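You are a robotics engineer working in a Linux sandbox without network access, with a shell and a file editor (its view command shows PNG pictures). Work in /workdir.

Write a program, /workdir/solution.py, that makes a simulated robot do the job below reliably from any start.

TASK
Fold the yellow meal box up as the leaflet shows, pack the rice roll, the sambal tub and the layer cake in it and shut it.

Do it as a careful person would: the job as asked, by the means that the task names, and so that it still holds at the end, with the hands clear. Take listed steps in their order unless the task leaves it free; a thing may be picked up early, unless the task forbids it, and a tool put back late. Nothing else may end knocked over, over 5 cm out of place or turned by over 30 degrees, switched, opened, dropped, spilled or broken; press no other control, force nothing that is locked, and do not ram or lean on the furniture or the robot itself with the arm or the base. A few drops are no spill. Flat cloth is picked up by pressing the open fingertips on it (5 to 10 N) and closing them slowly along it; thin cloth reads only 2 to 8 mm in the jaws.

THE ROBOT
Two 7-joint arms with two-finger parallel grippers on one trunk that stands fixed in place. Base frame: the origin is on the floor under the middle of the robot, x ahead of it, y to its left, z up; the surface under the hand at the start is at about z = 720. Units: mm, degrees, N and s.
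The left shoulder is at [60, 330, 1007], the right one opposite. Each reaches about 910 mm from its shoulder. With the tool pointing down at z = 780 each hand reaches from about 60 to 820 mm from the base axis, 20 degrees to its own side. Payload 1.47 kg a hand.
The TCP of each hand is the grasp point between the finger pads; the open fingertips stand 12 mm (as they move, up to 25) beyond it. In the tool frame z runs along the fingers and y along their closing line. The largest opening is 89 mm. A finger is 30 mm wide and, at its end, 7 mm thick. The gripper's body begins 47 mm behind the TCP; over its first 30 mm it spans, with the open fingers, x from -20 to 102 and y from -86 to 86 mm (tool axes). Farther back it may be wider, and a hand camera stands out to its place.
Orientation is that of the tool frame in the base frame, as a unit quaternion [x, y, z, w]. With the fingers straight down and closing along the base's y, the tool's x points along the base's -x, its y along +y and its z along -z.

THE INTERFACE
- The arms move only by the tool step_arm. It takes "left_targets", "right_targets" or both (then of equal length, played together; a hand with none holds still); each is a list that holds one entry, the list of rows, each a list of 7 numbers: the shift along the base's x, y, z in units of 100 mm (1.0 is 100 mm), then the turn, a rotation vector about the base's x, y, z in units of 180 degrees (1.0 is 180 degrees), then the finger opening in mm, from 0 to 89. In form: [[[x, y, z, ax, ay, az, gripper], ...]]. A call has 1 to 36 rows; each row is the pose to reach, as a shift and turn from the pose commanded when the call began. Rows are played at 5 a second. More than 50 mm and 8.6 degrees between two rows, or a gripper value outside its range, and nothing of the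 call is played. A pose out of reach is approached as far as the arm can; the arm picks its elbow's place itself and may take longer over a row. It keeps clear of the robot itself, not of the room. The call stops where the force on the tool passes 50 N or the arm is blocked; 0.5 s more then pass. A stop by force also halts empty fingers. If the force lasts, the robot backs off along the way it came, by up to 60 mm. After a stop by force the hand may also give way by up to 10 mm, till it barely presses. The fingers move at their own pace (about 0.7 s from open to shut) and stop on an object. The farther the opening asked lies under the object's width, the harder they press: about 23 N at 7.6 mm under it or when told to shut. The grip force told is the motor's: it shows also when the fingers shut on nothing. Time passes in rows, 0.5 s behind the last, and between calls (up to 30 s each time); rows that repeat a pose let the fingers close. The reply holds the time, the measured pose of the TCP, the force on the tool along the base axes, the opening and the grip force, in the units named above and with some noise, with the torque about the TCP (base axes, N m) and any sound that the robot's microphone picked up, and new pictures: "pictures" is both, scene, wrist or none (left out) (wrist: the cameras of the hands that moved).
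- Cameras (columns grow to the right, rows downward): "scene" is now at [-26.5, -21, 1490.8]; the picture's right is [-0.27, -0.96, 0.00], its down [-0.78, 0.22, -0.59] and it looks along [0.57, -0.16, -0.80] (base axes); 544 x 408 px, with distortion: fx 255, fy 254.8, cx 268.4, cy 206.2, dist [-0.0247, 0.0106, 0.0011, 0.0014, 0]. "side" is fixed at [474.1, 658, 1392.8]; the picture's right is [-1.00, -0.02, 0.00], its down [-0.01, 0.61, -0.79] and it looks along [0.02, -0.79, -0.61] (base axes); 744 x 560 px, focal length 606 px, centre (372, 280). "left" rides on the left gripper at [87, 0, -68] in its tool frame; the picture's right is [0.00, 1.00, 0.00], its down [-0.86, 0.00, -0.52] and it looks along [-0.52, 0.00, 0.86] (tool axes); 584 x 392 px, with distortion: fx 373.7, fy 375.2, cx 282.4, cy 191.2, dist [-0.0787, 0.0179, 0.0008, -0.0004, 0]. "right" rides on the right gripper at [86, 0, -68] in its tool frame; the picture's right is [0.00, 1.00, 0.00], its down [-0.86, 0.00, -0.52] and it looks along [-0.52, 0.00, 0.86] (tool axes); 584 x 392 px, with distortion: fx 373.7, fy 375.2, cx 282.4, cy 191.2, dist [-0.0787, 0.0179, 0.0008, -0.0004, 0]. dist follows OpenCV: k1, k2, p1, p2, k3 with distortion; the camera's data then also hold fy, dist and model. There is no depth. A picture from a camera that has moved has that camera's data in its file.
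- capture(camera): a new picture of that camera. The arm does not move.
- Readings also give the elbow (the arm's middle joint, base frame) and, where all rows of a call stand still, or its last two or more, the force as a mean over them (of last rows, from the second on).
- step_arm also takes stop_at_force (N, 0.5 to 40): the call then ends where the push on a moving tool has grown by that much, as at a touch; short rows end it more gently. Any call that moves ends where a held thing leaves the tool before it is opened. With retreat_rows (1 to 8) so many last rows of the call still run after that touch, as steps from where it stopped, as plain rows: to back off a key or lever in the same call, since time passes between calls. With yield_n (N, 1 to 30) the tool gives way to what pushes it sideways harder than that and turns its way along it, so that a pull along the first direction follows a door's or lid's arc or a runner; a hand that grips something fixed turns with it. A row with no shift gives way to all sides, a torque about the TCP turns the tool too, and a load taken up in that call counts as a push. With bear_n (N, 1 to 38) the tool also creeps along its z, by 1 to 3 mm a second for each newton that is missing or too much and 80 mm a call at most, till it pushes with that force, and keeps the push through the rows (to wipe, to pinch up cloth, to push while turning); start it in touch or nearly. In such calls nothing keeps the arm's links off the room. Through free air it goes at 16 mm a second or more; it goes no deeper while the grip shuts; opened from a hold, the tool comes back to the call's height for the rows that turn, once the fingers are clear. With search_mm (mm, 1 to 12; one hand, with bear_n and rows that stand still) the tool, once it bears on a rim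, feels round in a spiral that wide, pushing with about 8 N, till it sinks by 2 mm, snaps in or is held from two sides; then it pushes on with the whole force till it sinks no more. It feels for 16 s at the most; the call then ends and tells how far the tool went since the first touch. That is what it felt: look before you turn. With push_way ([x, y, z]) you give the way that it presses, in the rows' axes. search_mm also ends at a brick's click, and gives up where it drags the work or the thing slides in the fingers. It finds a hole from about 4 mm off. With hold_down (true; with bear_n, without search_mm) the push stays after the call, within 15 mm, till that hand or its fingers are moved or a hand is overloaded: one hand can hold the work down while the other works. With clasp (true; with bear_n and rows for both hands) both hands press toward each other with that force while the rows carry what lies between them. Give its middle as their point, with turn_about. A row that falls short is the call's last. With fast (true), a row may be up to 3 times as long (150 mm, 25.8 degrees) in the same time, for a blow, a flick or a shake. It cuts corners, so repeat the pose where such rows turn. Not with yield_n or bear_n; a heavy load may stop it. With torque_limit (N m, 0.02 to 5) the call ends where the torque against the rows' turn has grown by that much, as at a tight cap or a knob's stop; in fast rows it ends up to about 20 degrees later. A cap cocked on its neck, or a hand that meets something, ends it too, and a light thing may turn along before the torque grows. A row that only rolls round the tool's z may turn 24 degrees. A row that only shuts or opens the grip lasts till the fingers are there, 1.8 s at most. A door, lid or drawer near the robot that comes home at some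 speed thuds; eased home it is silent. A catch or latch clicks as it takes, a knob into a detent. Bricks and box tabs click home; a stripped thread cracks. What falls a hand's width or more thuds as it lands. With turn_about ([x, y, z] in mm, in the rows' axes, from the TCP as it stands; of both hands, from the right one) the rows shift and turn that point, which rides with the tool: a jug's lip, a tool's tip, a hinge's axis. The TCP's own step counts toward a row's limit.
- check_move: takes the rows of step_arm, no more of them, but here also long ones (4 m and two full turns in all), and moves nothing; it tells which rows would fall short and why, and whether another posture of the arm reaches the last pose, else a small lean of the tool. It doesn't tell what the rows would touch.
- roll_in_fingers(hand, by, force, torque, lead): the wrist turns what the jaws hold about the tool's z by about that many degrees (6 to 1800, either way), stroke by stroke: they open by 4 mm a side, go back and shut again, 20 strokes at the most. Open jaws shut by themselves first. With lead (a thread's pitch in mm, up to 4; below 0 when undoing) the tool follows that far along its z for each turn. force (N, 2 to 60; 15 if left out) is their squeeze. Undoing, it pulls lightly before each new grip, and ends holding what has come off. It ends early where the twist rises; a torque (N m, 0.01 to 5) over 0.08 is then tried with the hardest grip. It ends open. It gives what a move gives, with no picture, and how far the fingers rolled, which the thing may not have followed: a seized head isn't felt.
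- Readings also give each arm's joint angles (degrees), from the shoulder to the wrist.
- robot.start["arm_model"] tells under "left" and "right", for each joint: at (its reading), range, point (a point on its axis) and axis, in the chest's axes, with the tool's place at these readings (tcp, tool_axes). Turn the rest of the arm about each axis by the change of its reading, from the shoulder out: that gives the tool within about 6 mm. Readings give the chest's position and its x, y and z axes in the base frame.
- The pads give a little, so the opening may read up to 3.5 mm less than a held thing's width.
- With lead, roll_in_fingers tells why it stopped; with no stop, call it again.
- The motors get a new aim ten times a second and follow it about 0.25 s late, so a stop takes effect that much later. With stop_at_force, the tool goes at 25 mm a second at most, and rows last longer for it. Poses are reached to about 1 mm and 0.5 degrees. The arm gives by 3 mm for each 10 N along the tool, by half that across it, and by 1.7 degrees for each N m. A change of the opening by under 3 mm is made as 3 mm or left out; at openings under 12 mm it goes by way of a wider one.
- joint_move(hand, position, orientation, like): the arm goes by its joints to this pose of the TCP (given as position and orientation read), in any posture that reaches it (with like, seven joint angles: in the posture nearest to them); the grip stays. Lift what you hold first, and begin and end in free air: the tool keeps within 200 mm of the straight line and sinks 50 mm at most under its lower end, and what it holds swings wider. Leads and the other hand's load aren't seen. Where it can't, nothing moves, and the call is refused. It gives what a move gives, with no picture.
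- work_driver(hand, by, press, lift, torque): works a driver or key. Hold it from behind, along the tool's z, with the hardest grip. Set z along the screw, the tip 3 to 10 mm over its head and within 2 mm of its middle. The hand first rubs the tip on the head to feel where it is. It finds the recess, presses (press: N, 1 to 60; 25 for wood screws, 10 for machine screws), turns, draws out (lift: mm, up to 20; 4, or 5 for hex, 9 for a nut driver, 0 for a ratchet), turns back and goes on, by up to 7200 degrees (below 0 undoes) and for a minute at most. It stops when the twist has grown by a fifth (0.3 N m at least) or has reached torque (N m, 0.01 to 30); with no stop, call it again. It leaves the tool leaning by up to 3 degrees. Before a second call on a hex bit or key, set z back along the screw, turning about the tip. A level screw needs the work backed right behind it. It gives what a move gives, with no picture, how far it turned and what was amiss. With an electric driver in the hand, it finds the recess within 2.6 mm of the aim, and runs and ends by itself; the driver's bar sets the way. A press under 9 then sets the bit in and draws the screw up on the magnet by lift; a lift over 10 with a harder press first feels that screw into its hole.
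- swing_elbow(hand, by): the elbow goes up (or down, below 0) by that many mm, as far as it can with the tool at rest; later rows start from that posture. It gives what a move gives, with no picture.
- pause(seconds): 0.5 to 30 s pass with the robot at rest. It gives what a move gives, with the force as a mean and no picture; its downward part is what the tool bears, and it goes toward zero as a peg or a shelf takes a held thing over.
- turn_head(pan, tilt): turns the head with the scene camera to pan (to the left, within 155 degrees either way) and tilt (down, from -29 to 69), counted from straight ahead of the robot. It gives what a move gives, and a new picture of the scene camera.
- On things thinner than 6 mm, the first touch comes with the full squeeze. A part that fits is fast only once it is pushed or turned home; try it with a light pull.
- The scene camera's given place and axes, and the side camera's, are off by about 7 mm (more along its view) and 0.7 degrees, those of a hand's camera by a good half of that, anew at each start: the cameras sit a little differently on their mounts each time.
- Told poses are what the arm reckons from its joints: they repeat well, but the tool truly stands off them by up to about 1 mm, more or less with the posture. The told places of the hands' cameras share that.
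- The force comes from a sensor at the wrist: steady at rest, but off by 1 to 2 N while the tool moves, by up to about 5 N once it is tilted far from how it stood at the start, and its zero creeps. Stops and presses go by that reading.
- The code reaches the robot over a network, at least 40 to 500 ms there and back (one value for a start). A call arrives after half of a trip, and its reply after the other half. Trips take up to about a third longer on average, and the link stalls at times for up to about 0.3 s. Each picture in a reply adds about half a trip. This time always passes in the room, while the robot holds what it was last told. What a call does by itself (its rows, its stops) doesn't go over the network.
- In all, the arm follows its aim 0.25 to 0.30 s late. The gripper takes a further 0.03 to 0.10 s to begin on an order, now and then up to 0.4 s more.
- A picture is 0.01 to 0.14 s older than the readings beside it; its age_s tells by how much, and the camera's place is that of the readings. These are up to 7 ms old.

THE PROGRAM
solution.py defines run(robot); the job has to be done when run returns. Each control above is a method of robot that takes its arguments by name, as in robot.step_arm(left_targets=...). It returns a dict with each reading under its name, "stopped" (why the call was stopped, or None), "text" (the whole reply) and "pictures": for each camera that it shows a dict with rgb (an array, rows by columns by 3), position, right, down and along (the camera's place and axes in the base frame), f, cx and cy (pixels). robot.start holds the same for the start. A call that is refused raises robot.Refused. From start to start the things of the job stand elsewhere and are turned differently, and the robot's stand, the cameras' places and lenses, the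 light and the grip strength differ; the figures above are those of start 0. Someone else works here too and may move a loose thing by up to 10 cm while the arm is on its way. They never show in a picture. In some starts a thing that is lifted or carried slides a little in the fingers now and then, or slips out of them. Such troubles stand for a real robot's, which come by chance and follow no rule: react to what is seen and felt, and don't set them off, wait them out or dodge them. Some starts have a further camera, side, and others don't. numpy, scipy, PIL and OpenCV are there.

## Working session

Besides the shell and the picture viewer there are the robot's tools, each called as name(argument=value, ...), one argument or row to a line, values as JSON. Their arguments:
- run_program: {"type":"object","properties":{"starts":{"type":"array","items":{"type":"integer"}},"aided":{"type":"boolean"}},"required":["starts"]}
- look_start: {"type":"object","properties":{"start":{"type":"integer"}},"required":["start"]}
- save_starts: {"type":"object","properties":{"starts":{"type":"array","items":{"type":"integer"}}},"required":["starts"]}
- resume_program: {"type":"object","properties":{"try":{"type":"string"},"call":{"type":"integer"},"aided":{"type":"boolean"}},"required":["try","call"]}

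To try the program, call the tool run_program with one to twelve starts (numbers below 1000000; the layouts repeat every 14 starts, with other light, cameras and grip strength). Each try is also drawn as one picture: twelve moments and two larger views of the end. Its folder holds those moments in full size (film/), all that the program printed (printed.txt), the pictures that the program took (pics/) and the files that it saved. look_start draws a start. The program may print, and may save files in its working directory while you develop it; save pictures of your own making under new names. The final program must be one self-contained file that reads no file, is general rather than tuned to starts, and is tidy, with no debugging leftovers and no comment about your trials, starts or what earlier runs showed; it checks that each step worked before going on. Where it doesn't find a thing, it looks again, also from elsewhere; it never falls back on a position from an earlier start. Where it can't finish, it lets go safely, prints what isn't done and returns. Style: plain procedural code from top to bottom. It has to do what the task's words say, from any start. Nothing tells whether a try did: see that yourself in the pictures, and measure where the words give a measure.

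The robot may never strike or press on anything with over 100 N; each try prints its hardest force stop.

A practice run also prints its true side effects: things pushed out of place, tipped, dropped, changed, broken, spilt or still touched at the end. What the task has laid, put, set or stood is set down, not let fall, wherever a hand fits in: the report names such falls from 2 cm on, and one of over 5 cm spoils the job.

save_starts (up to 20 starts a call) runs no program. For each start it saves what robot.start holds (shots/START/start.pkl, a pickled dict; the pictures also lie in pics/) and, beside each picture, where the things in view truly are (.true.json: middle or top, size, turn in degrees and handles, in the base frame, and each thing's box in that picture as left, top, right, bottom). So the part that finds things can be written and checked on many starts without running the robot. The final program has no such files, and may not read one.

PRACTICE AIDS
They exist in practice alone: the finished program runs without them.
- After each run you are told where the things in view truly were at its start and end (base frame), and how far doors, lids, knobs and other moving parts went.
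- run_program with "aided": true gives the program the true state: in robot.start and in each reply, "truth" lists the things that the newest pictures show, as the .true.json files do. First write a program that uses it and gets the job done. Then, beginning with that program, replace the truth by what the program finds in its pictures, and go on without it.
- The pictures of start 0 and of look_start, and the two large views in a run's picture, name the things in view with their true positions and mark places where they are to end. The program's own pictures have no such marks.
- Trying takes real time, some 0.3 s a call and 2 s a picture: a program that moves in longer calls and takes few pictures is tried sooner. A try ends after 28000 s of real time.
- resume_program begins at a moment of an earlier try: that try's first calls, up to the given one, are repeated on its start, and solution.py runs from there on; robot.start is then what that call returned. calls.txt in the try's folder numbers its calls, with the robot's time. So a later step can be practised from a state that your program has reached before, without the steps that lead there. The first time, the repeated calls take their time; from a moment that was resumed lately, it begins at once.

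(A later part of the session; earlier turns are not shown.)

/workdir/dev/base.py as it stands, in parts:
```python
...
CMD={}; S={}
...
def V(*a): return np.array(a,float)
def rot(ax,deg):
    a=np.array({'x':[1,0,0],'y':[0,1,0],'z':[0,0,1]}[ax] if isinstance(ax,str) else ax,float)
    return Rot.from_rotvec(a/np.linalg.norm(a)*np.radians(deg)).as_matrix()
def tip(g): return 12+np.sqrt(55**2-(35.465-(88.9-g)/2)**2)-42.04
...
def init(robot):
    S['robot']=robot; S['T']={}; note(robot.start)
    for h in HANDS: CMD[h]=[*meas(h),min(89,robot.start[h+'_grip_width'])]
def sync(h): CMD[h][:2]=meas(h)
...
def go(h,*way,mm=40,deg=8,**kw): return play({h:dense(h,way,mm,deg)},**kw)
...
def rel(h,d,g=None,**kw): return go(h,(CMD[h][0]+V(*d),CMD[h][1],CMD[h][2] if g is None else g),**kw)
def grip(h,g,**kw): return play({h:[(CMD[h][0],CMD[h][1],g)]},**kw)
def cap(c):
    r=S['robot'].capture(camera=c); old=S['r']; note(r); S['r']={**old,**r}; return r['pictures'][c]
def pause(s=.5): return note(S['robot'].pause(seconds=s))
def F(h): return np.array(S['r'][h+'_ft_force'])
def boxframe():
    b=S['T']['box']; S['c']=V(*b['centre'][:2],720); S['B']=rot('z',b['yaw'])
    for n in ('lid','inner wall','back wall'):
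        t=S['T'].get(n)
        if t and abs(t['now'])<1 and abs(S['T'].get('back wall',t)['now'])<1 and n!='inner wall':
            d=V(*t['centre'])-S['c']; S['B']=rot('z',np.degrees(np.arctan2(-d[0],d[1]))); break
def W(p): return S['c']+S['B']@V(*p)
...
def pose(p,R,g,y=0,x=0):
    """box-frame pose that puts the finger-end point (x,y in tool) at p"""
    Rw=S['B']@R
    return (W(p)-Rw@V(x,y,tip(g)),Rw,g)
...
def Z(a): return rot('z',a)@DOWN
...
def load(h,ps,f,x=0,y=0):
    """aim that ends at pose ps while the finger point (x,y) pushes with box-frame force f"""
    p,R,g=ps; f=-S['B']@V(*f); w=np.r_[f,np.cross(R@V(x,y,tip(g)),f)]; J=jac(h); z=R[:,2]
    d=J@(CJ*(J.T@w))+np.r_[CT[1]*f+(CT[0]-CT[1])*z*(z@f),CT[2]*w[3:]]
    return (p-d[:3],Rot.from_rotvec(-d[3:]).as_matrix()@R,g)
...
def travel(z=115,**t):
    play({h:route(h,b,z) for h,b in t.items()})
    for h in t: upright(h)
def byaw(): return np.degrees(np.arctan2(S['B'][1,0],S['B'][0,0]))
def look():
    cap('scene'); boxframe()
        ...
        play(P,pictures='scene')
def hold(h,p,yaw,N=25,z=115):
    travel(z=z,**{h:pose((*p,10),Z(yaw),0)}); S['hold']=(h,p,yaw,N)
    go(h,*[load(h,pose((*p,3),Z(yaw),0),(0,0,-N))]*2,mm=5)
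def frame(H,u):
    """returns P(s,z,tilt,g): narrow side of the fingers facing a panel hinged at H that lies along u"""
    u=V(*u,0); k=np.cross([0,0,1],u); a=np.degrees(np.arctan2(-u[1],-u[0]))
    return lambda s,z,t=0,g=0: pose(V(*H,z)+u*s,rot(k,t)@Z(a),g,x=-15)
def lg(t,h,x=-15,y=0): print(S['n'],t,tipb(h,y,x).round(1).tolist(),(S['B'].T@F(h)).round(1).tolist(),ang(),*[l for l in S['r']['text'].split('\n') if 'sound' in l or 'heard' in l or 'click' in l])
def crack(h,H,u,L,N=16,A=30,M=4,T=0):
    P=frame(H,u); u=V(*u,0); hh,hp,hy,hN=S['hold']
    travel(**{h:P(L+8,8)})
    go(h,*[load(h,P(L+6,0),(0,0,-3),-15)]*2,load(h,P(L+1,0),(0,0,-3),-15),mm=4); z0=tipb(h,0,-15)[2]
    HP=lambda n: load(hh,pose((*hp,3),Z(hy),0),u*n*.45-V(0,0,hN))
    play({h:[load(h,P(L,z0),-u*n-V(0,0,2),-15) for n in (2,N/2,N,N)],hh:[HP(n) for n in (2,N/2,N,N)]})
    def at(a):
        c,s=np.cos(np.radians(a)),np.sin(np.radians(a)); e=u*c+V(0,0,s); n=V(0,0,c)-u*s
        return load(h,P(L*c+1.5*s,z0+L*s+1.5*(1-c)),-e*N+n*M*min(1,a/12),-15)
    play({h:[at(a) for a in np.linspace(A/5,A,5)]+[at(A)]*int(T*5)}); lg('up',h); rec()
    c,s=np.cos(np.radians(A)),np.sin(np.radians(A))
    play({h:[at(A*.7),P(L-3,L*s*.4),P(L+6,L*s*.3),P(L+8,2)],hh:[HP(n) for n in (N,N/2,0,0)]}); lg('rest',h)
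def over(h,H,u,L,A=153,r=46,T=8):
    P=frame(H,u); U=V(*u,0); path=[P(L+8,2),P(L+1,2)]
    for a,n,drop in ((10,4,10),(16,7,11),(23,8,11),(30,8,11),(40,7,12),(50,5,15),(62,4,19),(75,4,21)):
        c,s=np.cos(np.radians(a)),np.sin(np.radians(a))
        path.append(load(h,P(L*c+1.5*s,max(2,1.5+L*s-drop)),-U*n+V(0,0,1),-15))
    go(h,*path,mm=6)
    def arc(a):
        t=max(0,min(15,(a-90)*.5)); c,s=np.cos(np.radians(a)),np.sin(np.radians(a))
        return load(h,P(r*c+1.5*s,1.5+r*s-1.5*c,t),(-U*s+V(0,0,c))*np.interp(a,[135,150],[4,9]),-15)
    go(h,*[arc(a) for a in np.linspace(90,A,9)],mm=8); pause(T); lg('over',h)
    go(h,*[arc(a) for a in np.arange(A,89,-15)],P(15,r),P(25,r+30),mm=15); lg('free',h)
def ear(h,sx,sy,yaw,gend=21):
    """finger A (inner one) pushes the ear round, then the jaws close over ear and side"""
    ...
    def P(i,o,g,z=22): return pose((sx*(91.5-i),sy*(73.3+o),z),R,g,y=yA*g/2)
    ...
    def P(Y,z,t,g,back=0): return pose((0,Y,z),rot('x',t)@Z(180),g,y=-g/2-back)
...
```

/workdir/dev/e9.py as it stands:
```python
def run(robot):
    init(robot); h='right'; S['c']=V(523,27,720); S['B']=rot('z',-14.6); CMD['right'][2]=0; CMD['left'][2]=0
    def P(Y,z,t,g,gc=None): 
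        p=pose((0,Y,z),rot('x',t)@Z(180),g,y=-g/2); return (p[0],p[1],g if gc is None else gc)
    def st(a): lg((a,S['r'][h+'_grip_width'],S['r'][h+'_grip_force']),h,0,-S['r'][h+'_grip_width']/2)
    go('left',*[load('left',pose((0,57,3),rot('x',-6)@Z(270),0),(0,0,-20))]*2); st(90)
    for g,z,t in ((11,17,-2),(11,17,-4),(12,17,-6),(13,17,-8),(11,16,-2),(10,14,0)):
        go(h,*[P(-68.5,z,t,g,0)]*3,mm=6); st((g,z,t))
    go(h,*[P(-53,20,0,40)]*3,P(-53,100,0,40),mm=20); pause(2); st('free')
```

resume_program(
  try="036_start3",
  call=108,
  aided=true,
)

```text
start 3: the program crashed; ended at 271 s after 2 calls; force stops 1, the hardest at 50 N; side effects: meal box is still touched; meal box front is still touched; meal box inner is still touched; picture: runs/038_start3/film.png
truly, at the start (base frame, mm): yellow meal box middle [544.0, -16.0, 721.0], turned 5.0 degrees; rice roll middle [539.0, -304.0, 738.0], turned 25.0 degrees; yellow meal box inside top [544.0, -14.0, 723.0], turned 5.0 degrees; sambal tub middle [571.0, -372.0, 738.0], turned 25.0 degrees; layer cake middle [603.0, -440.0, 738.0], turned 25.0 degrees; yellow meal box left side middle [424.0, -26.0, 721.0], turned to -0.0 degrees (shut 90.0, open 0.0); yellow meal box back wall middle [535.0, 89.0, 721.0], turned to -0.0 degrees (shut 90.0, open 0.0); yellow meal box front wall middle [553.0, -122.0, 721.0], turned to -0.0 degrees (shut 90.0, open 0.0); yellow meal box left back ear middle [416.0, 76.0, 721.0], turned to 0.0 degrees (shut 90.0, open 0.0); yellow meal box left front ear middle [433.0, -129.0, 721.0], turned to -0.0 degrees (shut 90.0, open 0.0); yellow meal box wall top middle [556.0, -154.0, 721.0], turned to -0.0 degrees (shut 90.0, open 0.0); yellow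 meal box right side middle [665.0, -6.0, 721.0], turned to -0.0 degrees (shut 90.0, open 0.0); yellow meal box inner wall middle [559.0, -186.0, 721.0], turned to -0.0 degrees (shut 90.0, open 0.0); yellow meal box right back ear middle [656.0, 96.0, 721.0], turned to 0.0 degrees (shut 90.0, open 0.0); yellow meal box right front ear middle [673.0, -108.0, 721.0], turned to -0.0 degrees (shut 90.0, open 0.0); yellow meal box lid middle [527.0, 189.0, 721.0], turned to 0.0 degrees (shut 90.0, open 0.0)
truly, at the end (base frame, mm): yellow meal box middle [523.0, 26.0, 721.0], turned -15.0 degrees; rice roll middle [539.0, -304.0, 738.0], turned 25.0 degrees; yellow meal box inside top [524.0, 28.0, 723.0], turned -15.0 degrees; sambal tub middle [571.0, -372.0, 738.0], turned 25.0 degrees; layer cake middle [603.0, -440.0, 738.0], turned 25.0 degrees; yellow meal box inner wall middle [506.0, -42.0, 753.0], turned to 108.9 degrees (shut 90.0, open 0.0); yellow meal box front wall middle [504.0, -48.0, 751.0], turned to 90.3 degrees (shut 90.0, open 0.0); yellow meal box wall top middle [505.0, -44.0, 781.0], turned to 71.2 degrees (shut 90.0, open 0.0); yellow meal box back wall middle [550.0, 129.0, 722.0], turned to 0.0 degrees (shut 90.0, open 0.0); yellow meal box left back ear middle [482.0, 111.0, 750.0], turned to 92.7 degrees (shut 90.0, open 0.0); yellow meal box right back ear middle [637.0, 103.0, 750.0], turned to 1.1 degrees (shut 90.0, open 0.0); yellow meal box left side middle [435.0, 49.0, 751.0], turned to 90.5 degrees (shut 90.0, open 0.0); yellow meal box right side middle [611.0, 3.0, 751.0], turned to 91.2 degrees (shut 90.0, open 0.0); yellow meal box lid middle [575.0, 226.0, 722.0], turned to -0.0 degrees (shut 90.0, open 0.0); yellow meal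 box left lid wing middle [470.0, 256.0, 722.0], turned to 0.1 degrees (shut 90.0, open 0.0); yellow meal box right lid wing middle [682.0, 202.0, 722.0], turned to 0.1 degrees (shut 90.0, open 0.0)
truly, parts that move: yellow meal box left side turns from 90 (shut) to 0 (open) degrees: -0 at the start, -0 to 90.5 on the way, 90.5 at the end; yellow meal box back wall turns from 90 (shut) to 0 (open) degrees: -0 at the start, -0 to -0 on the way, 0 at the end; yellow meal box front wall turns from 90 (shut) to 0 (open) degrees: -0 at the start, -0 to 90.4 on the way, 90.3 at the end; yellow meal box left back ear turns from 90 (shut) to 0 (open) degrees: 0 at the start, 0 to 92.7 on the way, 92.7 at the end; yellow meal box left front ear turns from 90 (shut) to 0 (open) degrees: -0 at the start, -0 to -0 on the way, -0 at the end; yellow meal box wall top turns from 90 (shut) to 0 (open) degrees: -0 at the start, -0 to 98.1 on the way, 71.2 at the end; yellow meal box right side turns from 90 (shut) to 0 (open) degrees: -0 at the start, -0 to 91.2 on the way, 91.2 at the end; yellow meal box inner wall turns from 90 (shut) to 0 (open) degrees: -0 at the start, -0 to 109.1 on the way, 108.9 at the end
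1 (90, 10.8, 12.3) [1.2, -67.1, 18.0] [1.4, 1.4, 4.4] Ls=90 Rs=91 Lbe=93 Rbe=1 F=90 T=69 I=109 box=[0, -1, 1],-15,0
Traceback (most recent call last):
  File "solution.py", line 220, in run
    go(h,*[P(-68.5,z,t,g,0)]*3,mm=6); st((g,z,t))
    ~~^^^^^^^^^^^^^^^^^^^^^^^^^^^^^^
  File "solution.py", line 57, in go
    def go(h,*way,mm=40,deg=8,**kw): return play({h:dense(h,way,mm,deg)},**kw)
                                            ~~~~^^^^^^^^^^^^^^^^^^^^^^^^^^^^^^
  File "solution.py", line 53, in play
    if short or (r['stopped'] and 'stop_at_force' not in kw): raise RuntimeError(('!!',r['stopped'],[l for l in r['text'].split('\n') if 'reach' in l]))
                                                              ^^^^^^^^^^^^^^^^^^^^^^^^^^^^^^^^^^^^^^^^^^^^^^^^^^^^^^^^^^^^^^^^^^^^^^^^^^^^^^^^^^^^^^^^^^
RuntimeError: ('!!', 'stopped in row 3 (left hand): the force on the tool passed its limit at 50 N (the readings are from after the stop); the commanded pose is now the measured one', [])
```

```bash
cd /workdir
sed -i '/^    go(.left.,\*\[load/d' dev/e9.py; cat dev/base.py dev/e9.py > solution.py
```

```text
(no output)
```

resume_program(
  try="036_start3",
  call=108,
  aided=true,
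)

```text
start 3: the program ran to its end; ended at 284 s after 8 calls; force stops 0; side effects: meal box is still touched; picture: runs/039_start3/film.png
truly, at the start (base frame, mm): yellow meal box middle [544.0, -16.0, 721.0], turned 5.0 degrees; rice roll middle [539.0, -304.0, 738.0], turned 25.0 degrees; yellow meal box inside top [544.0, -14.0, 723.0], turned 5.0 degrees; sambal tub middle [571.0, -372.0, 738.0], turned 25.0 degrees; layer cake middle [603.0, -440.0, 738.0], turned 25.0 degrees; yellow meal box left side middle [424.0, -26.0, 721.0], turned to -0.0 degrees (shut 90.0, open 0.0); yellow meal box back wall middle [535.0, 89.0, 721.0], turned to -0.0 degrees (shut 90.0, open 0.0); yellow meal box front wall middle [553.0, -122.0, 721.0], turned to -0.0 degrees (shut 90.0, open 0.0); yellow meal box left back ear middle [416.0, 76.0, 721.0], turned to 0.0 degrees (shut 90.0, open 0.0); yellow meal box left front ear middle [433.0, -129.0, 721.0], turned to -0.0 degrees (shut 90.0, open 0.0); yellow meal box wall top middle [556.0, -154.0, 721.0], turned to -0.0 degrees (shut 90.0, open 0.0); yellow meal box right side middle [665.0, -6.0, 721.0], turned to -0.0 degrees (shut 90.0, open 0.0); yellow meal box inner wall middle [559.0, -186.0, 721.0], turned to -0.0 degrees (shut 90.0, open 0.0); yellow meal box right back ear middle [656.0, 96.0, 721.0], turned to 0.0 degrees (shut 90.0, open 0.0); yellow meal box right front ear middle [673.0, -108.0, 721.0], turned to -0.0 degrees (shut 90.0, open 0.0); yellow meal box lid middle [527.0, 189.0, 721.0], turned to 0.0 degrees (shut 90.0, open 0.0)
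truly, at the end (base frame, mm): yellow meal box middle [523.0, 27.0, 721.0], turned -15.0 degrees; rice roll middle [539.0, -304.0, 738.0], turned 25.0 degrees; yellow meal box inside top [524.0, 28.0, 723.0], turned -15.0 degrees; sambal tub middle [571.0, -372.0, 738.0], turned 25.0 degrees; layer cake middle [603.0, -440.0, 738.0], turned 25.0 degrees; yellow meal box back wall middle [550.0, 129.0, 721.0], turned to 0.0 degrees (shut 90.0, open 0.0); yellow meal box wall top middle [505.0, -45.0, 780.0], turned to 79.4 degrees (shut 90.0, open 0.0); yellow meal box left back ear middle [482.0, 112.0, 750.0], turned to 92.7 degrees (shut 90.0, open 0.0); yellow meal box inner wall middle [506.0, -41.0, 752.0], turned to 99.8 degrees (shut 90.0, open 0.0); yellow meal box front wall middle [504.0, -48.0, 751.0], turned to 89.6 degrees (shut 90.0, open 0.0); yellow meal box right back ear middle [637.0, 103.0, 750.0], turned to 1.1 degrees (shut 90.0, open 0.0); yellow meal box left side middle [435.0, 50.0, 751.0], turned to 90.5 degrees (shut 90.0, open 0.0); yellow meal box right side middle [611.0, 3.0, 751.0], turned to 91.3 degrees (shut 90.0, open 0.0); yellow meal box lid middle [576.0, 226.0, 721.0], turned to -0.0 degrees (shut 90.0, open 0.0); yellow meal box left lid wing middle [471.0, 257.0, 722.0], turned to 0.1 degrees (shut 90.0, open 0.0); yellow meal box right lid wing middle [682.0, 202.0, 722.0], turned to 0.1 degrees (shut 90.0, open 0.0)
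truly, parts that move: yellow meal box left side turns from 90 (shut) to 0 (open) degrees: -0 at the start, -0 to 90.5 on the way, 90.5 at the end; yellow meal box back wall turns from 90 (shut) to 0 (open) degrees: -0 at the start, -0 to 0.5 on the way, 0 at the end; yellow meal box front wall turns from 90 (shut) to 0 (open) degrees: -0 at the start, -0 to 90.4 on the way, 89.6 at the end; yellow meal box left back ear turns from 90 (shut) to 0 (open) degrees: 0 at the start, 0 to 92.7 on the way, 92.7 at the end; yellow meal box left front ear turns from 90 (shut) to 0 (open) degrees: -0 at the start, -0 to -0 on the way, -0 at the end; yellow meal box wall top turns from 90 (shut) to 0 (open) degrees: -0 at the start, -0 to 79.5 on the way, 79.4 at the end; yellow meal box right side turns from 90 (shut) to 0 (open) degrees: -0 at the start, -0 to 91.3 on the way, 91.3 at the end; yellow meal box inner wall turns from 90 (shut) to 0 (open) degrees: -0 at the start, -0 to 108.6 on the way, 99.8 at the end
1 ((11, 17, -2), 9.6, 19.8) [1.1, -68.3, 17.6] [2.3, 3.8, 3.2] Ls=90 Rs=91 Lbe=93 Rbe=1 F=90 T=72 I=109 box=[0, -1, 1],-15,0
2 ((11, 17, -4), 10.8, 20.1) [1.0, -68.1, 17.3] [2.5, 1.3, 3.7] Ls=90 Rs=91 Lbe=93 Rbe=1 F=90 T=75 I=105 box=[0, -1, 2],-15,0
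3 ((12, 17, -6), 12.0, 19.3) [1.0, -67.8, 17.8] [1.6, 1.9, 3.6] Ls=90 Rs=91 Lbe=93 Rbe=1 F=90 T=78 I=103 box=[0, -1, 2],-15,0
4 ((13, 17, -8), 13.3, 19.4) [0.7, -67.8, 17.5] [1.0, 0.6, 4.0] Ls=90 Rs=91 Lbe=93 Rbe=1 F=90 T=79 I=101 box=[0, -1, 2],-15,0
5 ((11, 16, -2), 10.0, 17.8) [0.8, -67.9, 16.3] [2.6, 2.8, 4.1] Ls=90 Rs=91 Lbe=93 Rbe=1 F=90 T=79 I=101 box=[0, -1, 1],-15,0 heard: click, click
6 ((10, 14, 0), 9.6, 17.4) [0.9, -68.4, 16.6] [1.4, 2.5, 7.5] Ls=90 Rs=91 Lbe=93 Rbe=1 F=90 T=80 I=101 box=[0, -1, 1],-15,0
8 ('free', 39.6, 0.1) [0.0, -55.5, 97.6] [0.1, -0.3, -0.1] Ls=90 Rs=91 Lbe=93 Rbe=1 F=90 T=79 I=100 box=[0, 0, 1],-15,0
```

```bash
cd /workdir
tail -1 runs/039_start3/calls.txt
python3 - <<'E'
import re
s=open('dev/base.py').read()
old=s[s.index("def hold(h,p,yaw"):s.index("def frame(H,u)")]
new='''def hold(h,p,yaw,N=25,z=115,t=0,top=3):
    R=rot('x',t)@Z(yaw); x=-15*np.sign(R[2,0])*(abs(R[2,0])>.1); y=-5*np.sign(R[2,1])*(abs(R[2,1])>.1)
    travel(z=z,**{h:pose((*p,top+7),R,0,x=x,y=y)})
    S['hold']=(h,lambda f=V(0,0,0): load(h,pose((*p,top),R,0,x=x,y=y),f-V(0,0,N),x,y))
    go(h,*[S['hold'][1]()]*2,mm=5)
'''
s=s.replace(old,new)
s=s.replace("hh,hp,hy,hN=S['hold']","hh,hf=S['hold']").replace("HP=lambda n: load(hh,pose((*hp,3),Z(hy),0),u*n*.45-V(0,0,hN))","HP=lambda n: hf(u*n*.45)")
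s=s.replace("    return lambda s,z,t=0,g=0:","    return lambda s,z,t=0,g=0:")
s=s.replace("""    for a,n,drop in ((10,4,10)""","""    for a,n,drop in ((10,4,10)""").replace("np.linspace(90,A,9)","np.linspace(min(90,A-10),A,9)").replace("np.arange(A,89,-15)],P(15,r),P(25,r+30)","np.arange(A,89,-15)],P(15+30*(A<120),r),P(25+30*(A<120),r+30)")
open('dev/base.py','w').write(s)
E
cat > dev/e9.py <<'E'
def run(robot):
    init(robot); S['c']=V(523,27,720); S['B']=rot('z',-14.6); CMD['right'][2]=40; CMD['left'][2]=0
    rel('left',(0,0,100)); sync('left'); rel('left',(20,80,0))
    hold('right',(0,-73),90,25,top=61); pause(5); lg('top','right',0,0)
    ear('left',1,1,270)
    travel(right=pose((0,-73,90),Z(180),30),left=pose((0,200,100),Z(270),0)); look(); lg('ear','right',0,0)
    go('right',pose((0,-73,35),Z(180),30)); grip('right',0)
    go('right',pose((0,-183,36),Z(180),10)[:2]+(0,),mm=15); grip('right',30); rel('right',(0,0,70)); look(); lg('moved','right',0,0)
    hold('right',(35,222),180,28,t=30)
    crack('left',(-87,222),(-1,0),50); over('left',(-87,222),(-1,0),50,A=158,r=40,T=5)
    travel(left=pose((0,380,100),Z(270),0)); boxframe()
    hold('right',(-30,222),360,28,t=30,z=70)
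    crack('left',(87,222),(1,0),50); over('left',(87,222),(1,0),50,A=158,r=40,T=5)
    travel(left=pose((0,380,100),Z(270),0)); boxframe()
    hold('right',(0,215),360,28,t=30,z=30)
    crack('left',(0,277.5),(0,1),49.5); over('left',(0,277.5),(0,1),49.5,A=90,r=40,T=3)
    cap('side')
E
cat dev/base.py dev/e9.py > solution.py
```

```text
116 283.4 s pause
```

resume_program(
  try="039_start3",
  call=116,
  aided=true,
)

```text
start 3: the program ran to its end; ended at 450 s after 61 calls; force stops 0; side effects: meal box lid is still touched; picture: runs/040_start3/film.png
truly, at the start (base frame, mm): yellow meal box middle [544.0, -16.0, 721.0], turned 5.0 degrees; rice roll middle [539.0, -304.0, 738.0], turned 25.0 degrees; yellow meal box inside top [544.0, -14.0, 723.0], turned 5.0 degrees; sambal tub middle [571.0, -372.0, 738.0], turned 25.0 degrees; layer cake middle [603.0, -440.0, 738.0], turned 25.0 degrees; yellow meal box left side middle [424.0, -26.0, 721.0], turned to -0.0 degrees (shut 90.0, open 0.0); yellow meal box back wall middle [535.0, 89.0, 721.0], turned to -0.0 degrees (shut 90.0, open 0.0); yellow meal box front wall middle [553.0, -122.0, 721.0], turned to -0.0 degrees (shut 90.0, open 0.0); yellow meal box left back ear middle [416.0, 76.0, 721.0], turned to 0.0 degrees (shut 90.0, open 0.0); yellow meal box left front ear middle [433.0, -129.0, 721.0], turned to -0.0 degrees (shut 90.0, open 0.0); yellow meal box wall top middle [556.0, -154.0, 721.0], turned to -0.0 degrees (shut 90.0, open 0.0); yellow meal box right side middle [665.0, -6.0, 721.0], turned to -0.0 degrees (shut 90.0, open 0.0); yellow meal box inner wall middle [559.0, -186.0, 721.0], turned to -0.0 degrees (shut 90.0, open 0.0); yellow meal box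 right back ear middle [656.0, 96.0, 721.0], turned to 0.0 degrees (shut 90.0, open 0.0); yellow meal box right front ear middle [673.0, -108.0, 721.0], turned to -0.0 degrees (shut 90.0, open 0.0); yellow meal box lid middle [527.0, 189.0, 721.0], turned to 0.0 degrees (shut 90.0, open 0.0)
truly, at the end (base frame, mm): yellow meal box middle [484.0, -90.0, 722.0], turned -15.0 degrees; rice roll middle [539.0, -304.0, 738.0], turned 25.0 degrees; yellow meal box inside top [485.0, -89.0, 723.0], turned -15.0 degrees; sambal tub middle [571.0, -372.0, 738.0], turned 25.0 degrees; layer cake middle [603.0, -440.0, 738.0], turned 25.0 degrees; yellow meal box lid middle [538.0, 109.0, 721.0], turned to 0.0 degrees (shut 90.0, open 0.0); yellow meal box lid flap middle [561.0, 193.0, 740.0], turned to 49.4 degrees (shut 90.0, open 0.0); yellow meal box right lid wing middle [620.0, 90.0, 743.0], turned to 96.6 degrees (shut 90.0, open 0.0); yellow meal box left lid wing middle [456.0, 134.0, 744.0], turned to 93.9 degrees (shut 90.0, open 0.0); yellow meal box back wall middle [512.0, 12.0, 721.0], turned to -0.0 degrees (shut 90.0, open 0.0); yellow meal box left back ear middle [443.0, -5.0, 750.0], turned to 92.5 degrees (shut 90.0, open 0.0); yellow meal box right back ear middle [562.0, -38.0, 750.0], turned to 95.0 degrees (shut 90.0, open 0.0); yellow meal box right side middle [572.0, -114.0, 751.0], turned to 91.2 degrees (shut 90.0, open 0.0); yellow meal box left side middle [396.0, -66.0, 751.0], turned to 90.5 degrees (shut 90.0, open 0.0); yellow meal box inner wall middle [466.0, -157.0, 751.0], turned to 89.7 degrees (shut 90.0, open 0.0); yellow meal box wall top middle [465.0, -161.0, 780.0], turned to 89.6 degrees (shut 90.0, open 0.0)
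truly, parts that move: yellow meal box left side turns from 90 (shut) to 0 (open) degrees: -0 at the start, -0 to 90.5 on the way, 90.5 at the end; yellow meal box back wall turns from 90 (shut) to 0 (open) degrees: -0 at the start, -0.1 to 0.5 on the way, -0 at the end; yellow meal box front wall turns from 90 (shut) to 0 (open) degrees: -0 at the start, -0 to 90.4 on the way, 89.5 at the end; yellow meal box left back ear turns from 90 (shut) to 0 (open) degrees: 0 at the start, 0 to 92.7 on the way, 92.5 at the end; yellow meal box left front ear turns from 90 (shut) to 0 (open) degrees: -0 at the start, -0 to -0 on the way, -0 at the end; yellow meal box wall top turns from 90 (shut) to 0 (open) degrees: -0 at the start, -0 to 90.9 on the way, 89.6 at the end; yellow meal box right side turns from 90 (shut) to 0 (open) degrees: -0 at the start, -0 to 91.3 on the way, 91.2 at the end; yellow meal box inner wall turns from 90 (shut) to 0 (open) degrees: -0 at the start, -0 to 108.6 on the way, 89.7 at the end
6 top [-1.3, -72.2, 61.2] [-1.1, -1.5, 25.7] Ls=90 Rs=91 Lbe=93 Rbe=1 F=90 T=90 I=89 box=[-1, 1, 1],-15,0
16 ear [6.6, -67.9, 90.1] [0.1, -0.3, 0.1] Ls=90 Rs=91 Lbe=93 Rbe=95 F=90 T=91 I=89 box=[0, 0, 2],-15,0
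22 moved [0.3, -72.8, 106.2] [0.2, -0.3, -0.4] Ls=90 Rs=91 Lbe=93 Rbe=95 F=90 T=90 I=90 box=[0, 0, 2],-16,0
29 up [-129.1, 223.1, 25.0] [-15.5, -0.4, 4.5] Ls=90 Rs=91 Lbe=93 Rbe=95 F=90 T=90 I=90 Lw=30 box=[2, 1, 2],-16,0
30 rest [-143.1, 222.5, 2.6] [0.5, 0.2, 0.3] Ls=90 Rs=91 Lbe=93 Rbe=95 F=90 T=90 I=90 Lw=12 box=[2, 1, 2],-16,0
33 over [-47.4, 223.0, 16.7] [0.9, 1.3, 2.7] Ls=90 Rs=91 Lbe=93 Rbe=95 F=90 T=90 I=90 Lw=160 box=[3, 1, 2],-16,0
34 free [-110.6, 222.3, 71.0] [0.4, 0.2, 0.4] Ls=90 Rs=91 Lbe=93 Rbe=95 F=90 T=90 I=90 Lw=94 box=[3, 1, 2],-16,0
42 up [127.8, 222.9, 22.3] [14.6, -0.1, 2.8] Ls=90 Rs=91 Lbe=92 Rbe=95 F=90 T=90 I=90 Lw=94 Rw=26 box=[-3, -5, 2],-15,0
43 rest [146.4, 223.7, 2.4] [0.5, 0.1, 0.7] Ls=90 Rs=91 Lbe=92 Rbe=95 F=90 T=90 I=90 Lw=94 Rw=10 box=[-3, -5, 2],-15,0
46 over [47.4, 223.0, 12.9] [1.2, -0.4, 4.4] Ls=90 Rs=91 Lbe=92 Rbe=95 F=90 T=90 I=90 Lw=94 Rw=164 box=[-3, -5, 2],-15,0
47 free [113.6, 223.0, 70.8] [0.6, 0.5, 0.4] Ls=90 Rs=91 Lbe=92 Rbe=95 F=90 T=90 I=90 Lw=94 Rw=97 box=[-3, -5, 2],-15,0
55 up [1.3, 316.5, 24.1] [1.8, 14.6, 4.2] Ls=90 Rs=91 Lbe=92 Rbe=95 F=90 T=90 I=90 Lw=94 Rw=97 Fl=29 box=[-2, -5, 2],-15,0
56 rest [1.1, 335.3, 2.5] [0.6, 0.2, 0.3] Ls=90 Rs=91 Lbe=92 Rbe=95 F=90 T=90 I=90 Lw=94 Rw=97 Fl=11 box=[-2, -5, 2],-15,0
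59 over [1.2, 275.1, 41.9] [0.6, 2.0, -0.7] Ls=90 Rs=91 Lbe=92 Rbe=95 F=90 T=90 I=90 Lw=94 Rw=97 Fl=89 box=[-2, -5, 2],-15,0
60 free [1.2, 332.3, 71.0] [0.6, 0.4, 0.2] Ls=90 Rs=91 Lbe=92 Rbe=95 F=90 T=90 I=90 Lw=94 Rw=97 Fl=49 box=[-2, -5, 2],-15,0
```

```bash
cd /workdir
tail -1 runs/040_start3/calls.txt; python3 - <<'E'
import json,glob,numpy as np
for s in range(14):
    T={}
    for f in glob.glob(f'shots/{s}/pics/*.true.json'):
        T.update({t['name']:t for t in json.load(open(f))['things']})
    print(s,[(n[:4],[int(x) for x in T[n]['centre']],[int(x) for x in T[n]['size']],int(T[n]['yaw'])) for n in T if 'meal box' not in n], len(glob.glob(f'shots/{s}/pics/*side.png')))
E
```

```text
177 449.7 s capture
0 [('rice', [460, -404, 738], [90, 39, 29], 74), ('samb', [532, -424, 738], [47, 47, 28], 74), ('laye', [605, -445, 738], [60, 36, 28], 74), ('serv', [532, -424, 725], [130, 250, 10], 74)] 1
1 [('rice', [437, -418, 738], [90, 39, 29], 179), ('samb', [438, -343, 738], [47, 47, 28], 179), ('laye', [439, -268, 738], [60, 36, 28], 179), ('serv', [438, -343, 725], [130, 250, 10], 179)] 1
2 [('rice', [458, -441, 738], [90, 39, 29], 91), ('samb', [533, -439, 738], [47, 47, 28], 91), ('laye', [607, -437, 738], [60, 36, 28], 91), ('serv', [533, -439, 725], [130, 250, 10], 91)] 1
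3 [('rice', [539, -304, 738], [90, 39, 29], 25), ('samb', [571, -372, 738], [47, 47, 28], 25), ('laye', [603, -440, 738], [60, 36, 28], 25)] 1
4 [('rice', [630, -341, 738], [90, 39, 29], -54), ('samb', [570, -385, 738], [47, 47, 28], -54), ('laye', [510, -430, 738], [60, 36, 28], -54)] 1
5 [('rice', [670, -350, 738], [90, 39, 29], -116), ('samb', [603, -317, 738], [47, 47, 28], -116), ('laye', [535, -284, 738], [60, 36, 28], -116), ('serv', [603, -317, 725], [130, 250, 10], -116)] 1
6 [('rice', [495, -417, 738], [90, 39, 29], 139), ('samb', [544, -361, 738], [47, 47, 28], 139), ('laye', [594, -304, 738], [60, 36, 28], 139), ('serv', [544, -361, 725], [130, 250, 10], 139)] 1
7 [('rice', [452, -549, 738], [90, 39, 29], 146), ('samb', [495, -487, 738], [47, 47, 28], 146), ('laye', [537, -425, 738], [60, 36, 28], 146), ('serv', [495, -487, 725], [130, 250, 10], 146)] 1
8 [('rice', [411, -526, 738], [90, 39, 29], 99), ('samb', [485, -513, 738], [47, 47, 28], 99), ('laye', [559, -501, 738], [60, 36, 28], 99), ('serv', [485, -513, 725], [130, 250, 10], 99)] 1
9 [('rice', [662, -292, 738], [90, 39, 29], -7), ('samb', [653, -366, 738], [47, 47, 28], -7), ('laye', [644, -441, 738], [60, 36, 28], -7), ('serv', [653, -366, 725], [130, 250, 10], -7)] 1
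10 [('rice', [645, -272, 738], [90, 39, 29], 3), ('samb', [650, -347, 738], [47, 47, 28], 3), ('laye', [654, -422, 738], [60, 36, 28], 3), ('serv', [650, -347, 725], [130, 250, 10], 3)] 1
11 [('rice', [668, -381, 738], [90, 39, 29], -80), ('samb', [594, -395, 738], [47, 47, 28], -80), ('laye', [521, -408, 738], [60, 36, 28], -80), ('serv', [594, -395, 725], [130, 250, 10], -80)] 1
12 [('rice', [475, -584, 738], [90, 39, 29], 100), ('samb', [549, -570, 738], [47, 47, 28], 100), ('laye', [623, -557, 738], [60, 36, 28], 100)] 1
13 [('rice', [574, -623, 738], [90, 39, 29], -95), ('samb', [499, -616, 738], [47, 47, 28], -95), ('laye', [424, -610, 738], [60, 36, 28], -95)] 1
```

View /workdir/pics/lay.png

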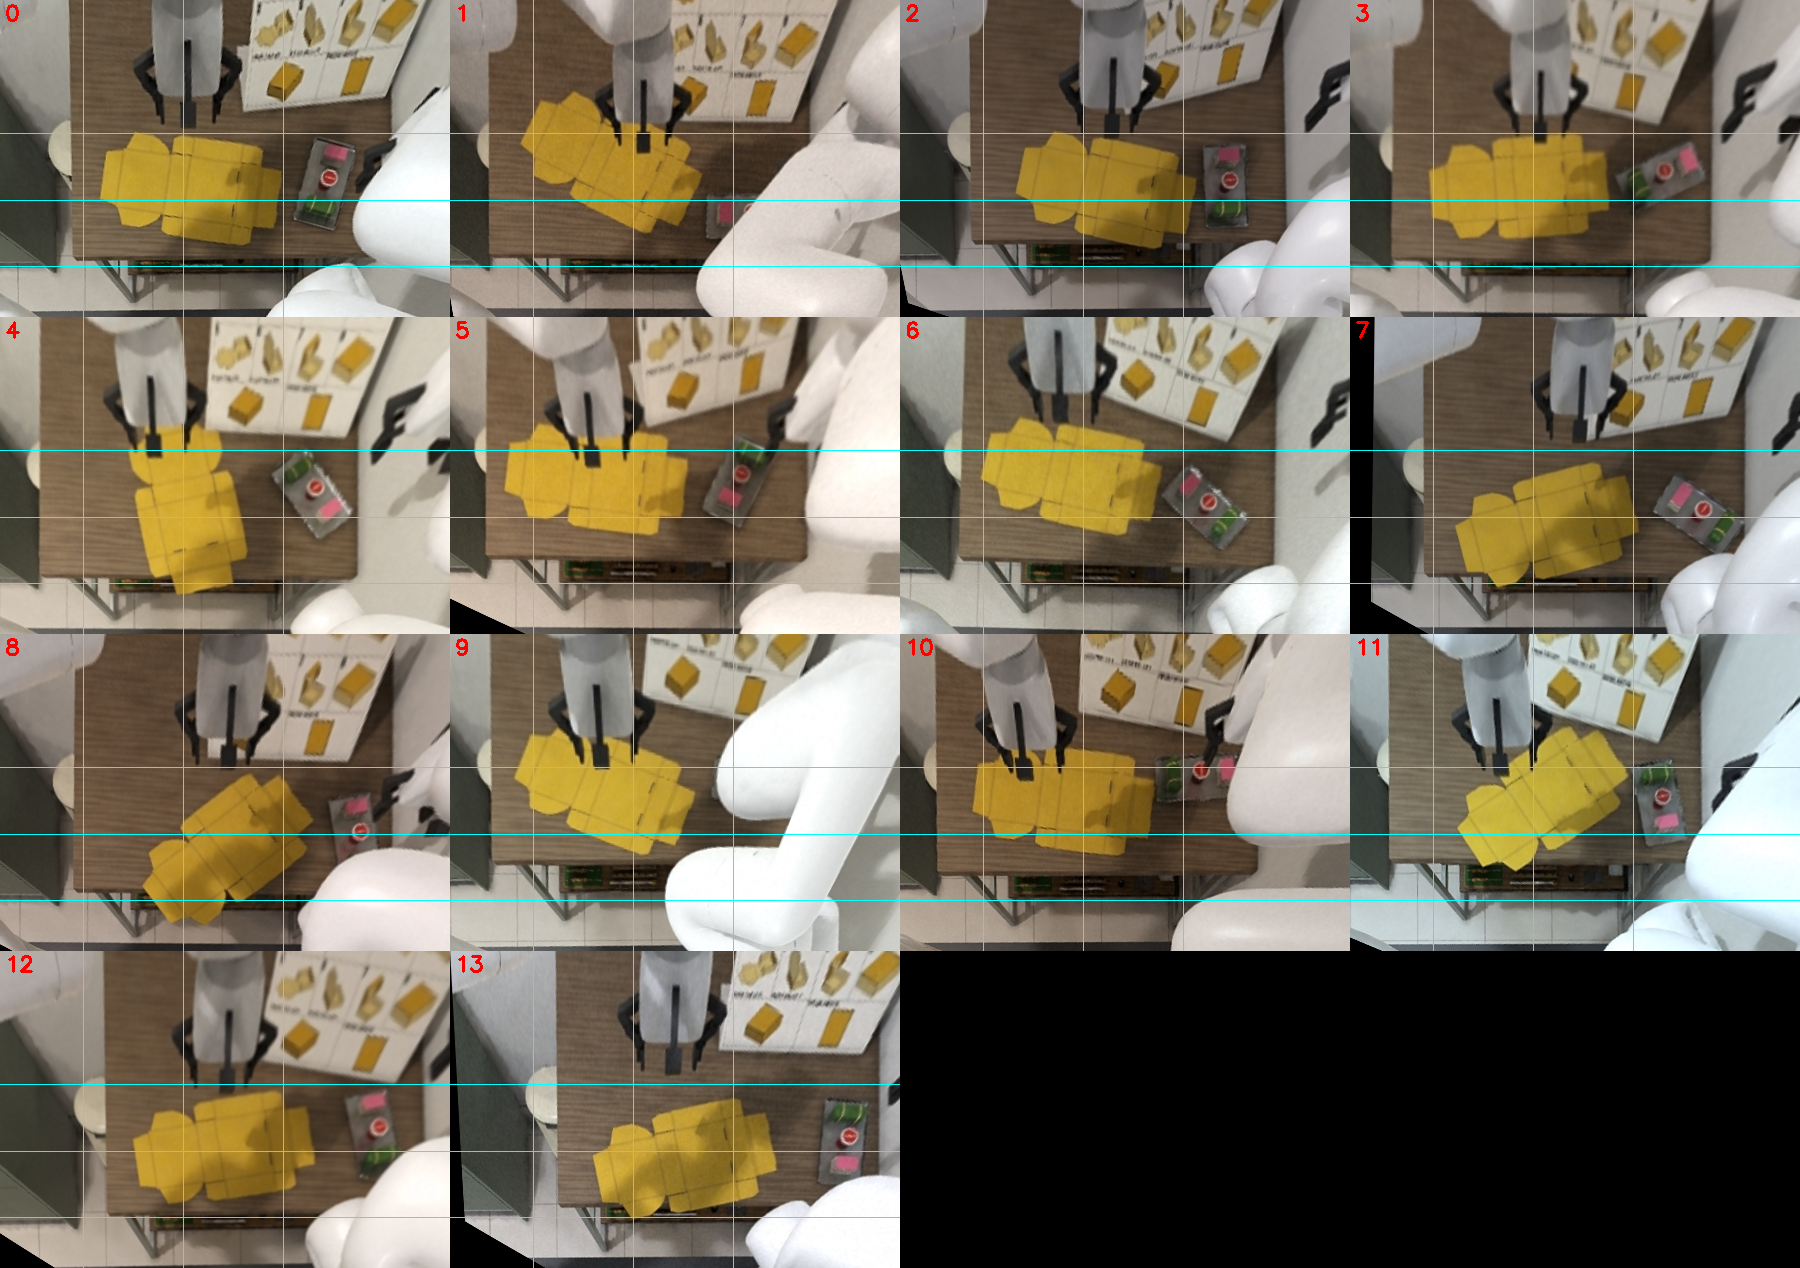

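```bash
cd /workdir; cat >> dev/base.py <<'E'
def shovel(th,r=214,z=15,t=-38):
    c,s=np.cos(np.radians(th)),np.sin(np.radians(th))
    return pose((0,76.5+r*c-z*s,1.5+r*s+z*c),rot('x',t)@Z(180),0,y=6.5)
def backwall(h):
    travel(**{h:pose((0,335,12),rot('x',-38)@Z(180),0,y=6.5)})
    go(h,pose((0,300,12),rot('x',-38)@Z(180),0,y=6.5),mm=12)
    for a in (0,15,30,50,70,85,92,97): go(h,*[shovel(b) for b in (a-7,a) if b>=0],mm=15); lg(a,h,0,6.5)
    pause(4); lg('set',h,0,6.5)
    go(h,*[shovel(b) for b in (85,75,65,55,45,35)],mm=20); lg('rest',h,0,6.5)
def carry(name,w,XY,under,zt):
    h='right'; t=S['T'][name]; p=V(*t['centre'][:2],724+zt+tip(w)); a=(t['yaw']-60)%180+60+(180 if (t['yaw']-60)%180+60<80 else 0)
    def st(k): print(S['n'],name,k,S['r'][h+'_grip_width'],S['r'][h+'_grip_force'],F(h),S['T'][name]['centre'],S['T'][name]['tilt'])
    travel(right=(p+V(0,0,90),Z(a),w+20)); cap('right')
    go(h,(p,Z(a),w+20),mm=15)
    grip(h,w+6); grip(h,w+2); st('open')
    grip(h,w-under); pause(); st('shut')
    rel(h,(0,0,20),mm=5); st('lift')
    q=W((*XY,3+zt+tip(w)+.5))
    travel(z=135,right=(q+V(0,0,10),Z(byaw()+180),w-under)); st('over')
    rel(h,(0,0,-10),mm=4); st('down'); grip(h,w+8); rel(h,(0,0,110),mm=15); st('free')
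E
cat > dev/e9.py <<'E'
def run(robot):
    init(robot); CMD['right'][2]=0; CMD['left'][2]=0; look()
    rel('right',(0,0,110)); sync('right')
    hold('right',(0,-10),90,20,z=150)
    backwall('left')
    rel('left',(0,60,40)); travel(right=pose((0,-60,150),Z(90),0)); look()
    carry('layer cake',36,(43,-8),2,6)
    carry('sambal tub',47,(-42,-10),2,12)
    carry('rice roll',39,(0,41),2,5)
    travel(right=pose((0,-30,170),Z(90),80)); cap('right'); cap('side')
E
cat dev/base.py dev/e9.py > solution.py
```

```text
(no output)
```

resume_program(
  try="040_start3",
  call=177,
  aided=true,
)

```text
start 3: the program ran to its end; ended at 567 s after 62 calls; force stops 0; side effects: meal rice was dropped, not set down; rice roll was let fall 7 cm into its place; picture: runs/041_start3/film.png
truly, at the start (base frame, mm): yellow meal box middle [544.0, -16.0, 721.0], turned 5.0 degrees; rice roll middle [539.0, -304.0, 738.0], turned 25.0 degrees; yellow meal box inside top [544.0, -14.0, 723.0], turned 5.0 degrees; sambal tub middle [571.0, -372.0, 738.0], turned 25.0 degrees; layer cake middle [603.0, -440.0, 738.0], turned 25.0 degrees; yellow meal box left side middle [424.0, -26.0, 721.0], turned to -0.0 degrees (shut 90.0, open 0.0); yellow meal box back wall middle [535.0, 89.0, 721.0], turned to -0.0 degrees (shut 90.0, open 0.0); yellow meal box front wall middle [553.0, -122.0, 721.0], turned to -0.0 degrees (shut 90.0, open 0.0); yellow meal box left back ear middle [416.0, 76.0, 721.0], turned to 0.0 degrees (shut 90.0, open 0.0); yellow meal box left front ear middle [433.0, -129.0, 721.0], turned to -0.0 degrees (shut 90.0, open 0.0); yellow meal box wall top middle [556.0, -154.0, 721.0], turned to -0.0 degrees (shut 90.0, open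 0.0); yellow meal box right side middle [665.0, -6.0, 721.0], turned to -0.0 degrees (shut 90.0, open 0.0); yellow meal box inner wall middle [559.0, -186.0, 721.0], turned to -0.0 degrees (shut 90.0, open 0.0); yellow meal box right back ear middle [656.0, 96.0, 721.0], turned to 0.0 degrees (shut 90.0, open 0.0); yellow meal box right front ear middle [673.0, -108.0, 721.0], turned to -0.0 degrees (shut 90.0, open 0.0); yellow meal box lid middle [527.0, 189.0, 721.0], turned to 0.0 degrees (shut 90.0, open 0.0)
truly, at the end (base frame, mm): yellow meal box middle [481.0, -93.0, 721.0], turned -15.0 degrees; rice roll middle [555.0, -332.0, 738.0], turned -123.0 degrees; yellow meal box inside top [481.0, -92.0, 723.0], turned -15.0 degrees; sambal tub middle [438.0, -92.0, 737.0], turned -15.0 degrees; layer cake middle [521.0, -112.0, 737.0], turned -15.0 degrees; yellow meal box lid flap middle [545.0, 147.0, 855.0], turned to 49.7 degrees (shut 90.0, open 0.0); yellow meal box wall top middle [462.0, -164.0, 780.0], turned to 89.6 degrees (shut 90.0, open 0.0); yellow meal box inner wall middle [463.0, -161.0, 751.0], turned to 89.7 degrees (shut 90.0, open 0.0); yellow meal box front wall middle [461.0, -167.0, 751.0], turned to 89.5 degrees (shut 90.0, open 0.0); yellow meal box right side middle [568.0, -117.0, 751.0], turned to 91.2 degrees (shut 90.0, open 0.0); yellow meal box left side middle [393.0, -70.0, 751.0], turned to 90.5 degrees (shut 90.0, open 0.0); yellow meal box lid middle [529.0, 86.0, 792.0], turned to -0.0 degrees (shut 90.0, open 0.0); yellow meal box left lid wing middle [444.0, 99.0, 812.0], turned to 93.8 degrees (shut 90.0, open 0.0); yellow meal box right back ear middle [558.0, -41.0, 750.0], turned to 95.0 degrees (shut 90.0,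 open 0.0); yellow meal box left back ear middle [440.0, -8.0, 750.0], turned to 92.5 degrees (shut 90.0, open 0.0); yellow meal box right lid wing middle [608.0, 55.0, 812.0], turned to 96.5 degrees (shut 90.0, open 0.0)
truly, parts that move: yellow meal box left side turns from 90 (shut) to 0 (open) degrees: -0 at the start, -0 to 90.5 on the way, 90.5 at the end; yellow meal box back wall turns from 90 (shut) to 0 (open) degrees: -0 at the start, -0.1 to 79.9 on the way, 32.9 at the end; yellow meal box front wall turns from 90 (shut) to 0 (open) degrees: -0 at the start, -0 to 90.4 on the way, 89.5 at the end; yellow meal box left back ear turns from 90 (shut) to 0 (open) degrees: 0 at the start, 0 to 92.7 on the way, 92.5 at the end; yellow meal box left front ear turns from 90 (shut) to 0 (open) degrees: -0 at the start, -0 to -0 on the way, -0 at the end; yellow meal box wall top turns from 90 (shut) to 0 (open) degrees: -0 at the start, -0 to 90.9 on the way, 89.6 at the end; yellow meal box right side turns from 90 (shut) to 0 (open) degrees: -0 at the start, -0 to 91.3 on the way, 91.2 at the end; yellow meal box inner wall turns from 90 (shut) to 0 (open) degrees: -0 at the start, -0 to 99.8 on the way, 89.7 at the end
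w=96 Fl=52 box=[-1, -3, 1],-15,0
10 15 [0.0, 280.1, 72.3] [1.2, 1.4, 0.4] Ls=90 Rs=91 Lbe=92 Rbe=95 F=90 T=90 I=90 B=9 Lid=8 Lw=94 Rw=96 Fl=54 box=[-1, -3, 1],-15,0
11 30 [-0.2, 255.2, 121.8] [0.8, 1.5, 0.5] Ls=90 Rs=91 Lbe=92 Rbe=95 F=90 T=90 I=90 B=16 Lid=13 Lw=94 Rw=96 Fl=60 box=[-1, -3, 1],-15,0
12 50 [0.3, 203.3, 175.8] [1.1, 1.4, 1.1] Ls=90 Rs=91 Lbe=92 Rbe=95 F=90 T=90 I=90 B=34 Lid=14 Lw=94 Rw=96 Fl=65 box=[-1, -3, 1],-15,0
13 70 [-0.0, 136.3, 207.9] [1.2, 1.9, 1.7] Ls=90 Rs=91 Lbe=92 Rbe=95 F=90 T=90 I=90 B=53 Lid=14 Lw=94 Rw=96 Fl=70 box=[-1, -3, 1],-15,0
14 85 [0.0, 80.8, 216.1] [-0.1, 0.8, 2.3] Ls=90 Rs=91 Lbe=92 Rbe=95 F=90 T=90 I=90 B=68 Lid=14 Lw=94 Rw=96 Fl=76 box=[-1, -3, 1],-15,0
15 92 [-0.1, 54.8, 215.2] [1.1, 0.8, 2.6] Ls=90 Rs=91 Lbe=92 Rbe=95 F=90 T=90 I=90 B=75 Lid=13 Lw=94 Rw=96 Fl=79 box=[-1, -3, 1],-15,0
16 97 [0.2, 36.9, 212.7] [-0.4, 2.8, 4.2] Ls=90 Rs=91 Lbe=92 Rbe=95 F=90 T=90 I=90 B=80 Lid=13 Lw=94 Rw=96 Fl=81 box=[-1, -3, 1],-15,0
17 set [0.3, 37.0, 212.8] [0.3, 2.8, 3.5] Ls=90 Rs=91 Lbe=92 Rbe=95 F=90 T=90 I=90 B=80 Lid=13 Lw=94 Rw=96 Fl=81 box=[-1, -3, 1],-15,0
18 rest [-0.0, 244.1, 136.8] [0.6, 0.8, 0.9] Ls=90 Rs=91 Lbe=92 Rbe=95 F=90 T=90 I=90 B=31 Lw=94 Rw=96 Fl=62 box=[-1, -3, 1],-15,0
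27 layer cake open 38.0 0.1 [ 0.1 -0.4  0.2] [603.0, -440.0, 738.0] 0
29 layer cake shut 34.8 0.9 [ 0.1 -0.7  0.4] [603.0, -440.0, 738.0] 0
30 layer cake lift 34.8 1.0 [-0.1 -0.4 -0.7] [603.0, -440.0, 758.0] 0
31 layer cake over 34.8 1.3 [ 0.2 -0.4 -0.9] [521.0, -112.0, 747.0] 0
32 layer cake down 34.8 0.9 [ 0.1 -0.2 -0.7] [521.0, -112.0, 737.0] 0
34 layer cake free 43.6 0.1 [-0.1 -0.5 -0.2] [521.0, -112.0, 737.0] 0
40 sambal tub open 48.4 0.1 [ 0.  -0.4  0.3] [571.0, -372.0, 738.0] 0
42 sambal tub shut 46.4 1.9 [ 0.1 -0.4  0.5] [571.0, -371.0, 738.0] 0
43 sambal tub lift 46.4 2.7 [ 0.  -0.9 -0.3] [571.0, -371.0, 758.0] 0
44 sambal tub over 46.4 2.2 [ 0.1 -0.2 -0.5] [438.0, -92.0, 747.0] 0
45 sambal tub down 46.4 2.5 [ 0.1 -0.4 -0.3] [438.0, -92.0, 737.0] 0
47 sambal tub free 54.9 0.0 [ 0.2 -0.4  0.1] [438.0, -92.0, 737.0] 0
52 rice roll open 40.8 0.0 [ 0.  -0.3  0.3] [539.0, -305.0, 738.0] 1
54 rice roll shut 37.6 0.5 [ 0.  -0.3  0.4] [540.0, -305.0, 738.0] 1
55 rice roll lift 37.6 1.0 [ 0.1 -0.3 -1. ] [539.0, -305.0, 752.0] 3
56 rice roll over 36.8 0.1 [ 0.3 -0.4 -0.1] [554.0, -332.0, 738.0] 179
57 rice roll down 36.8 0.0 [ 0.2 -0.4  0.1] [555.0, -332.0, 738.0] 180
59 rice roll free 46.8 0.1 [ 0.1 -0.3  0. ] [555.0, -332.0, 738.0] 180
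```

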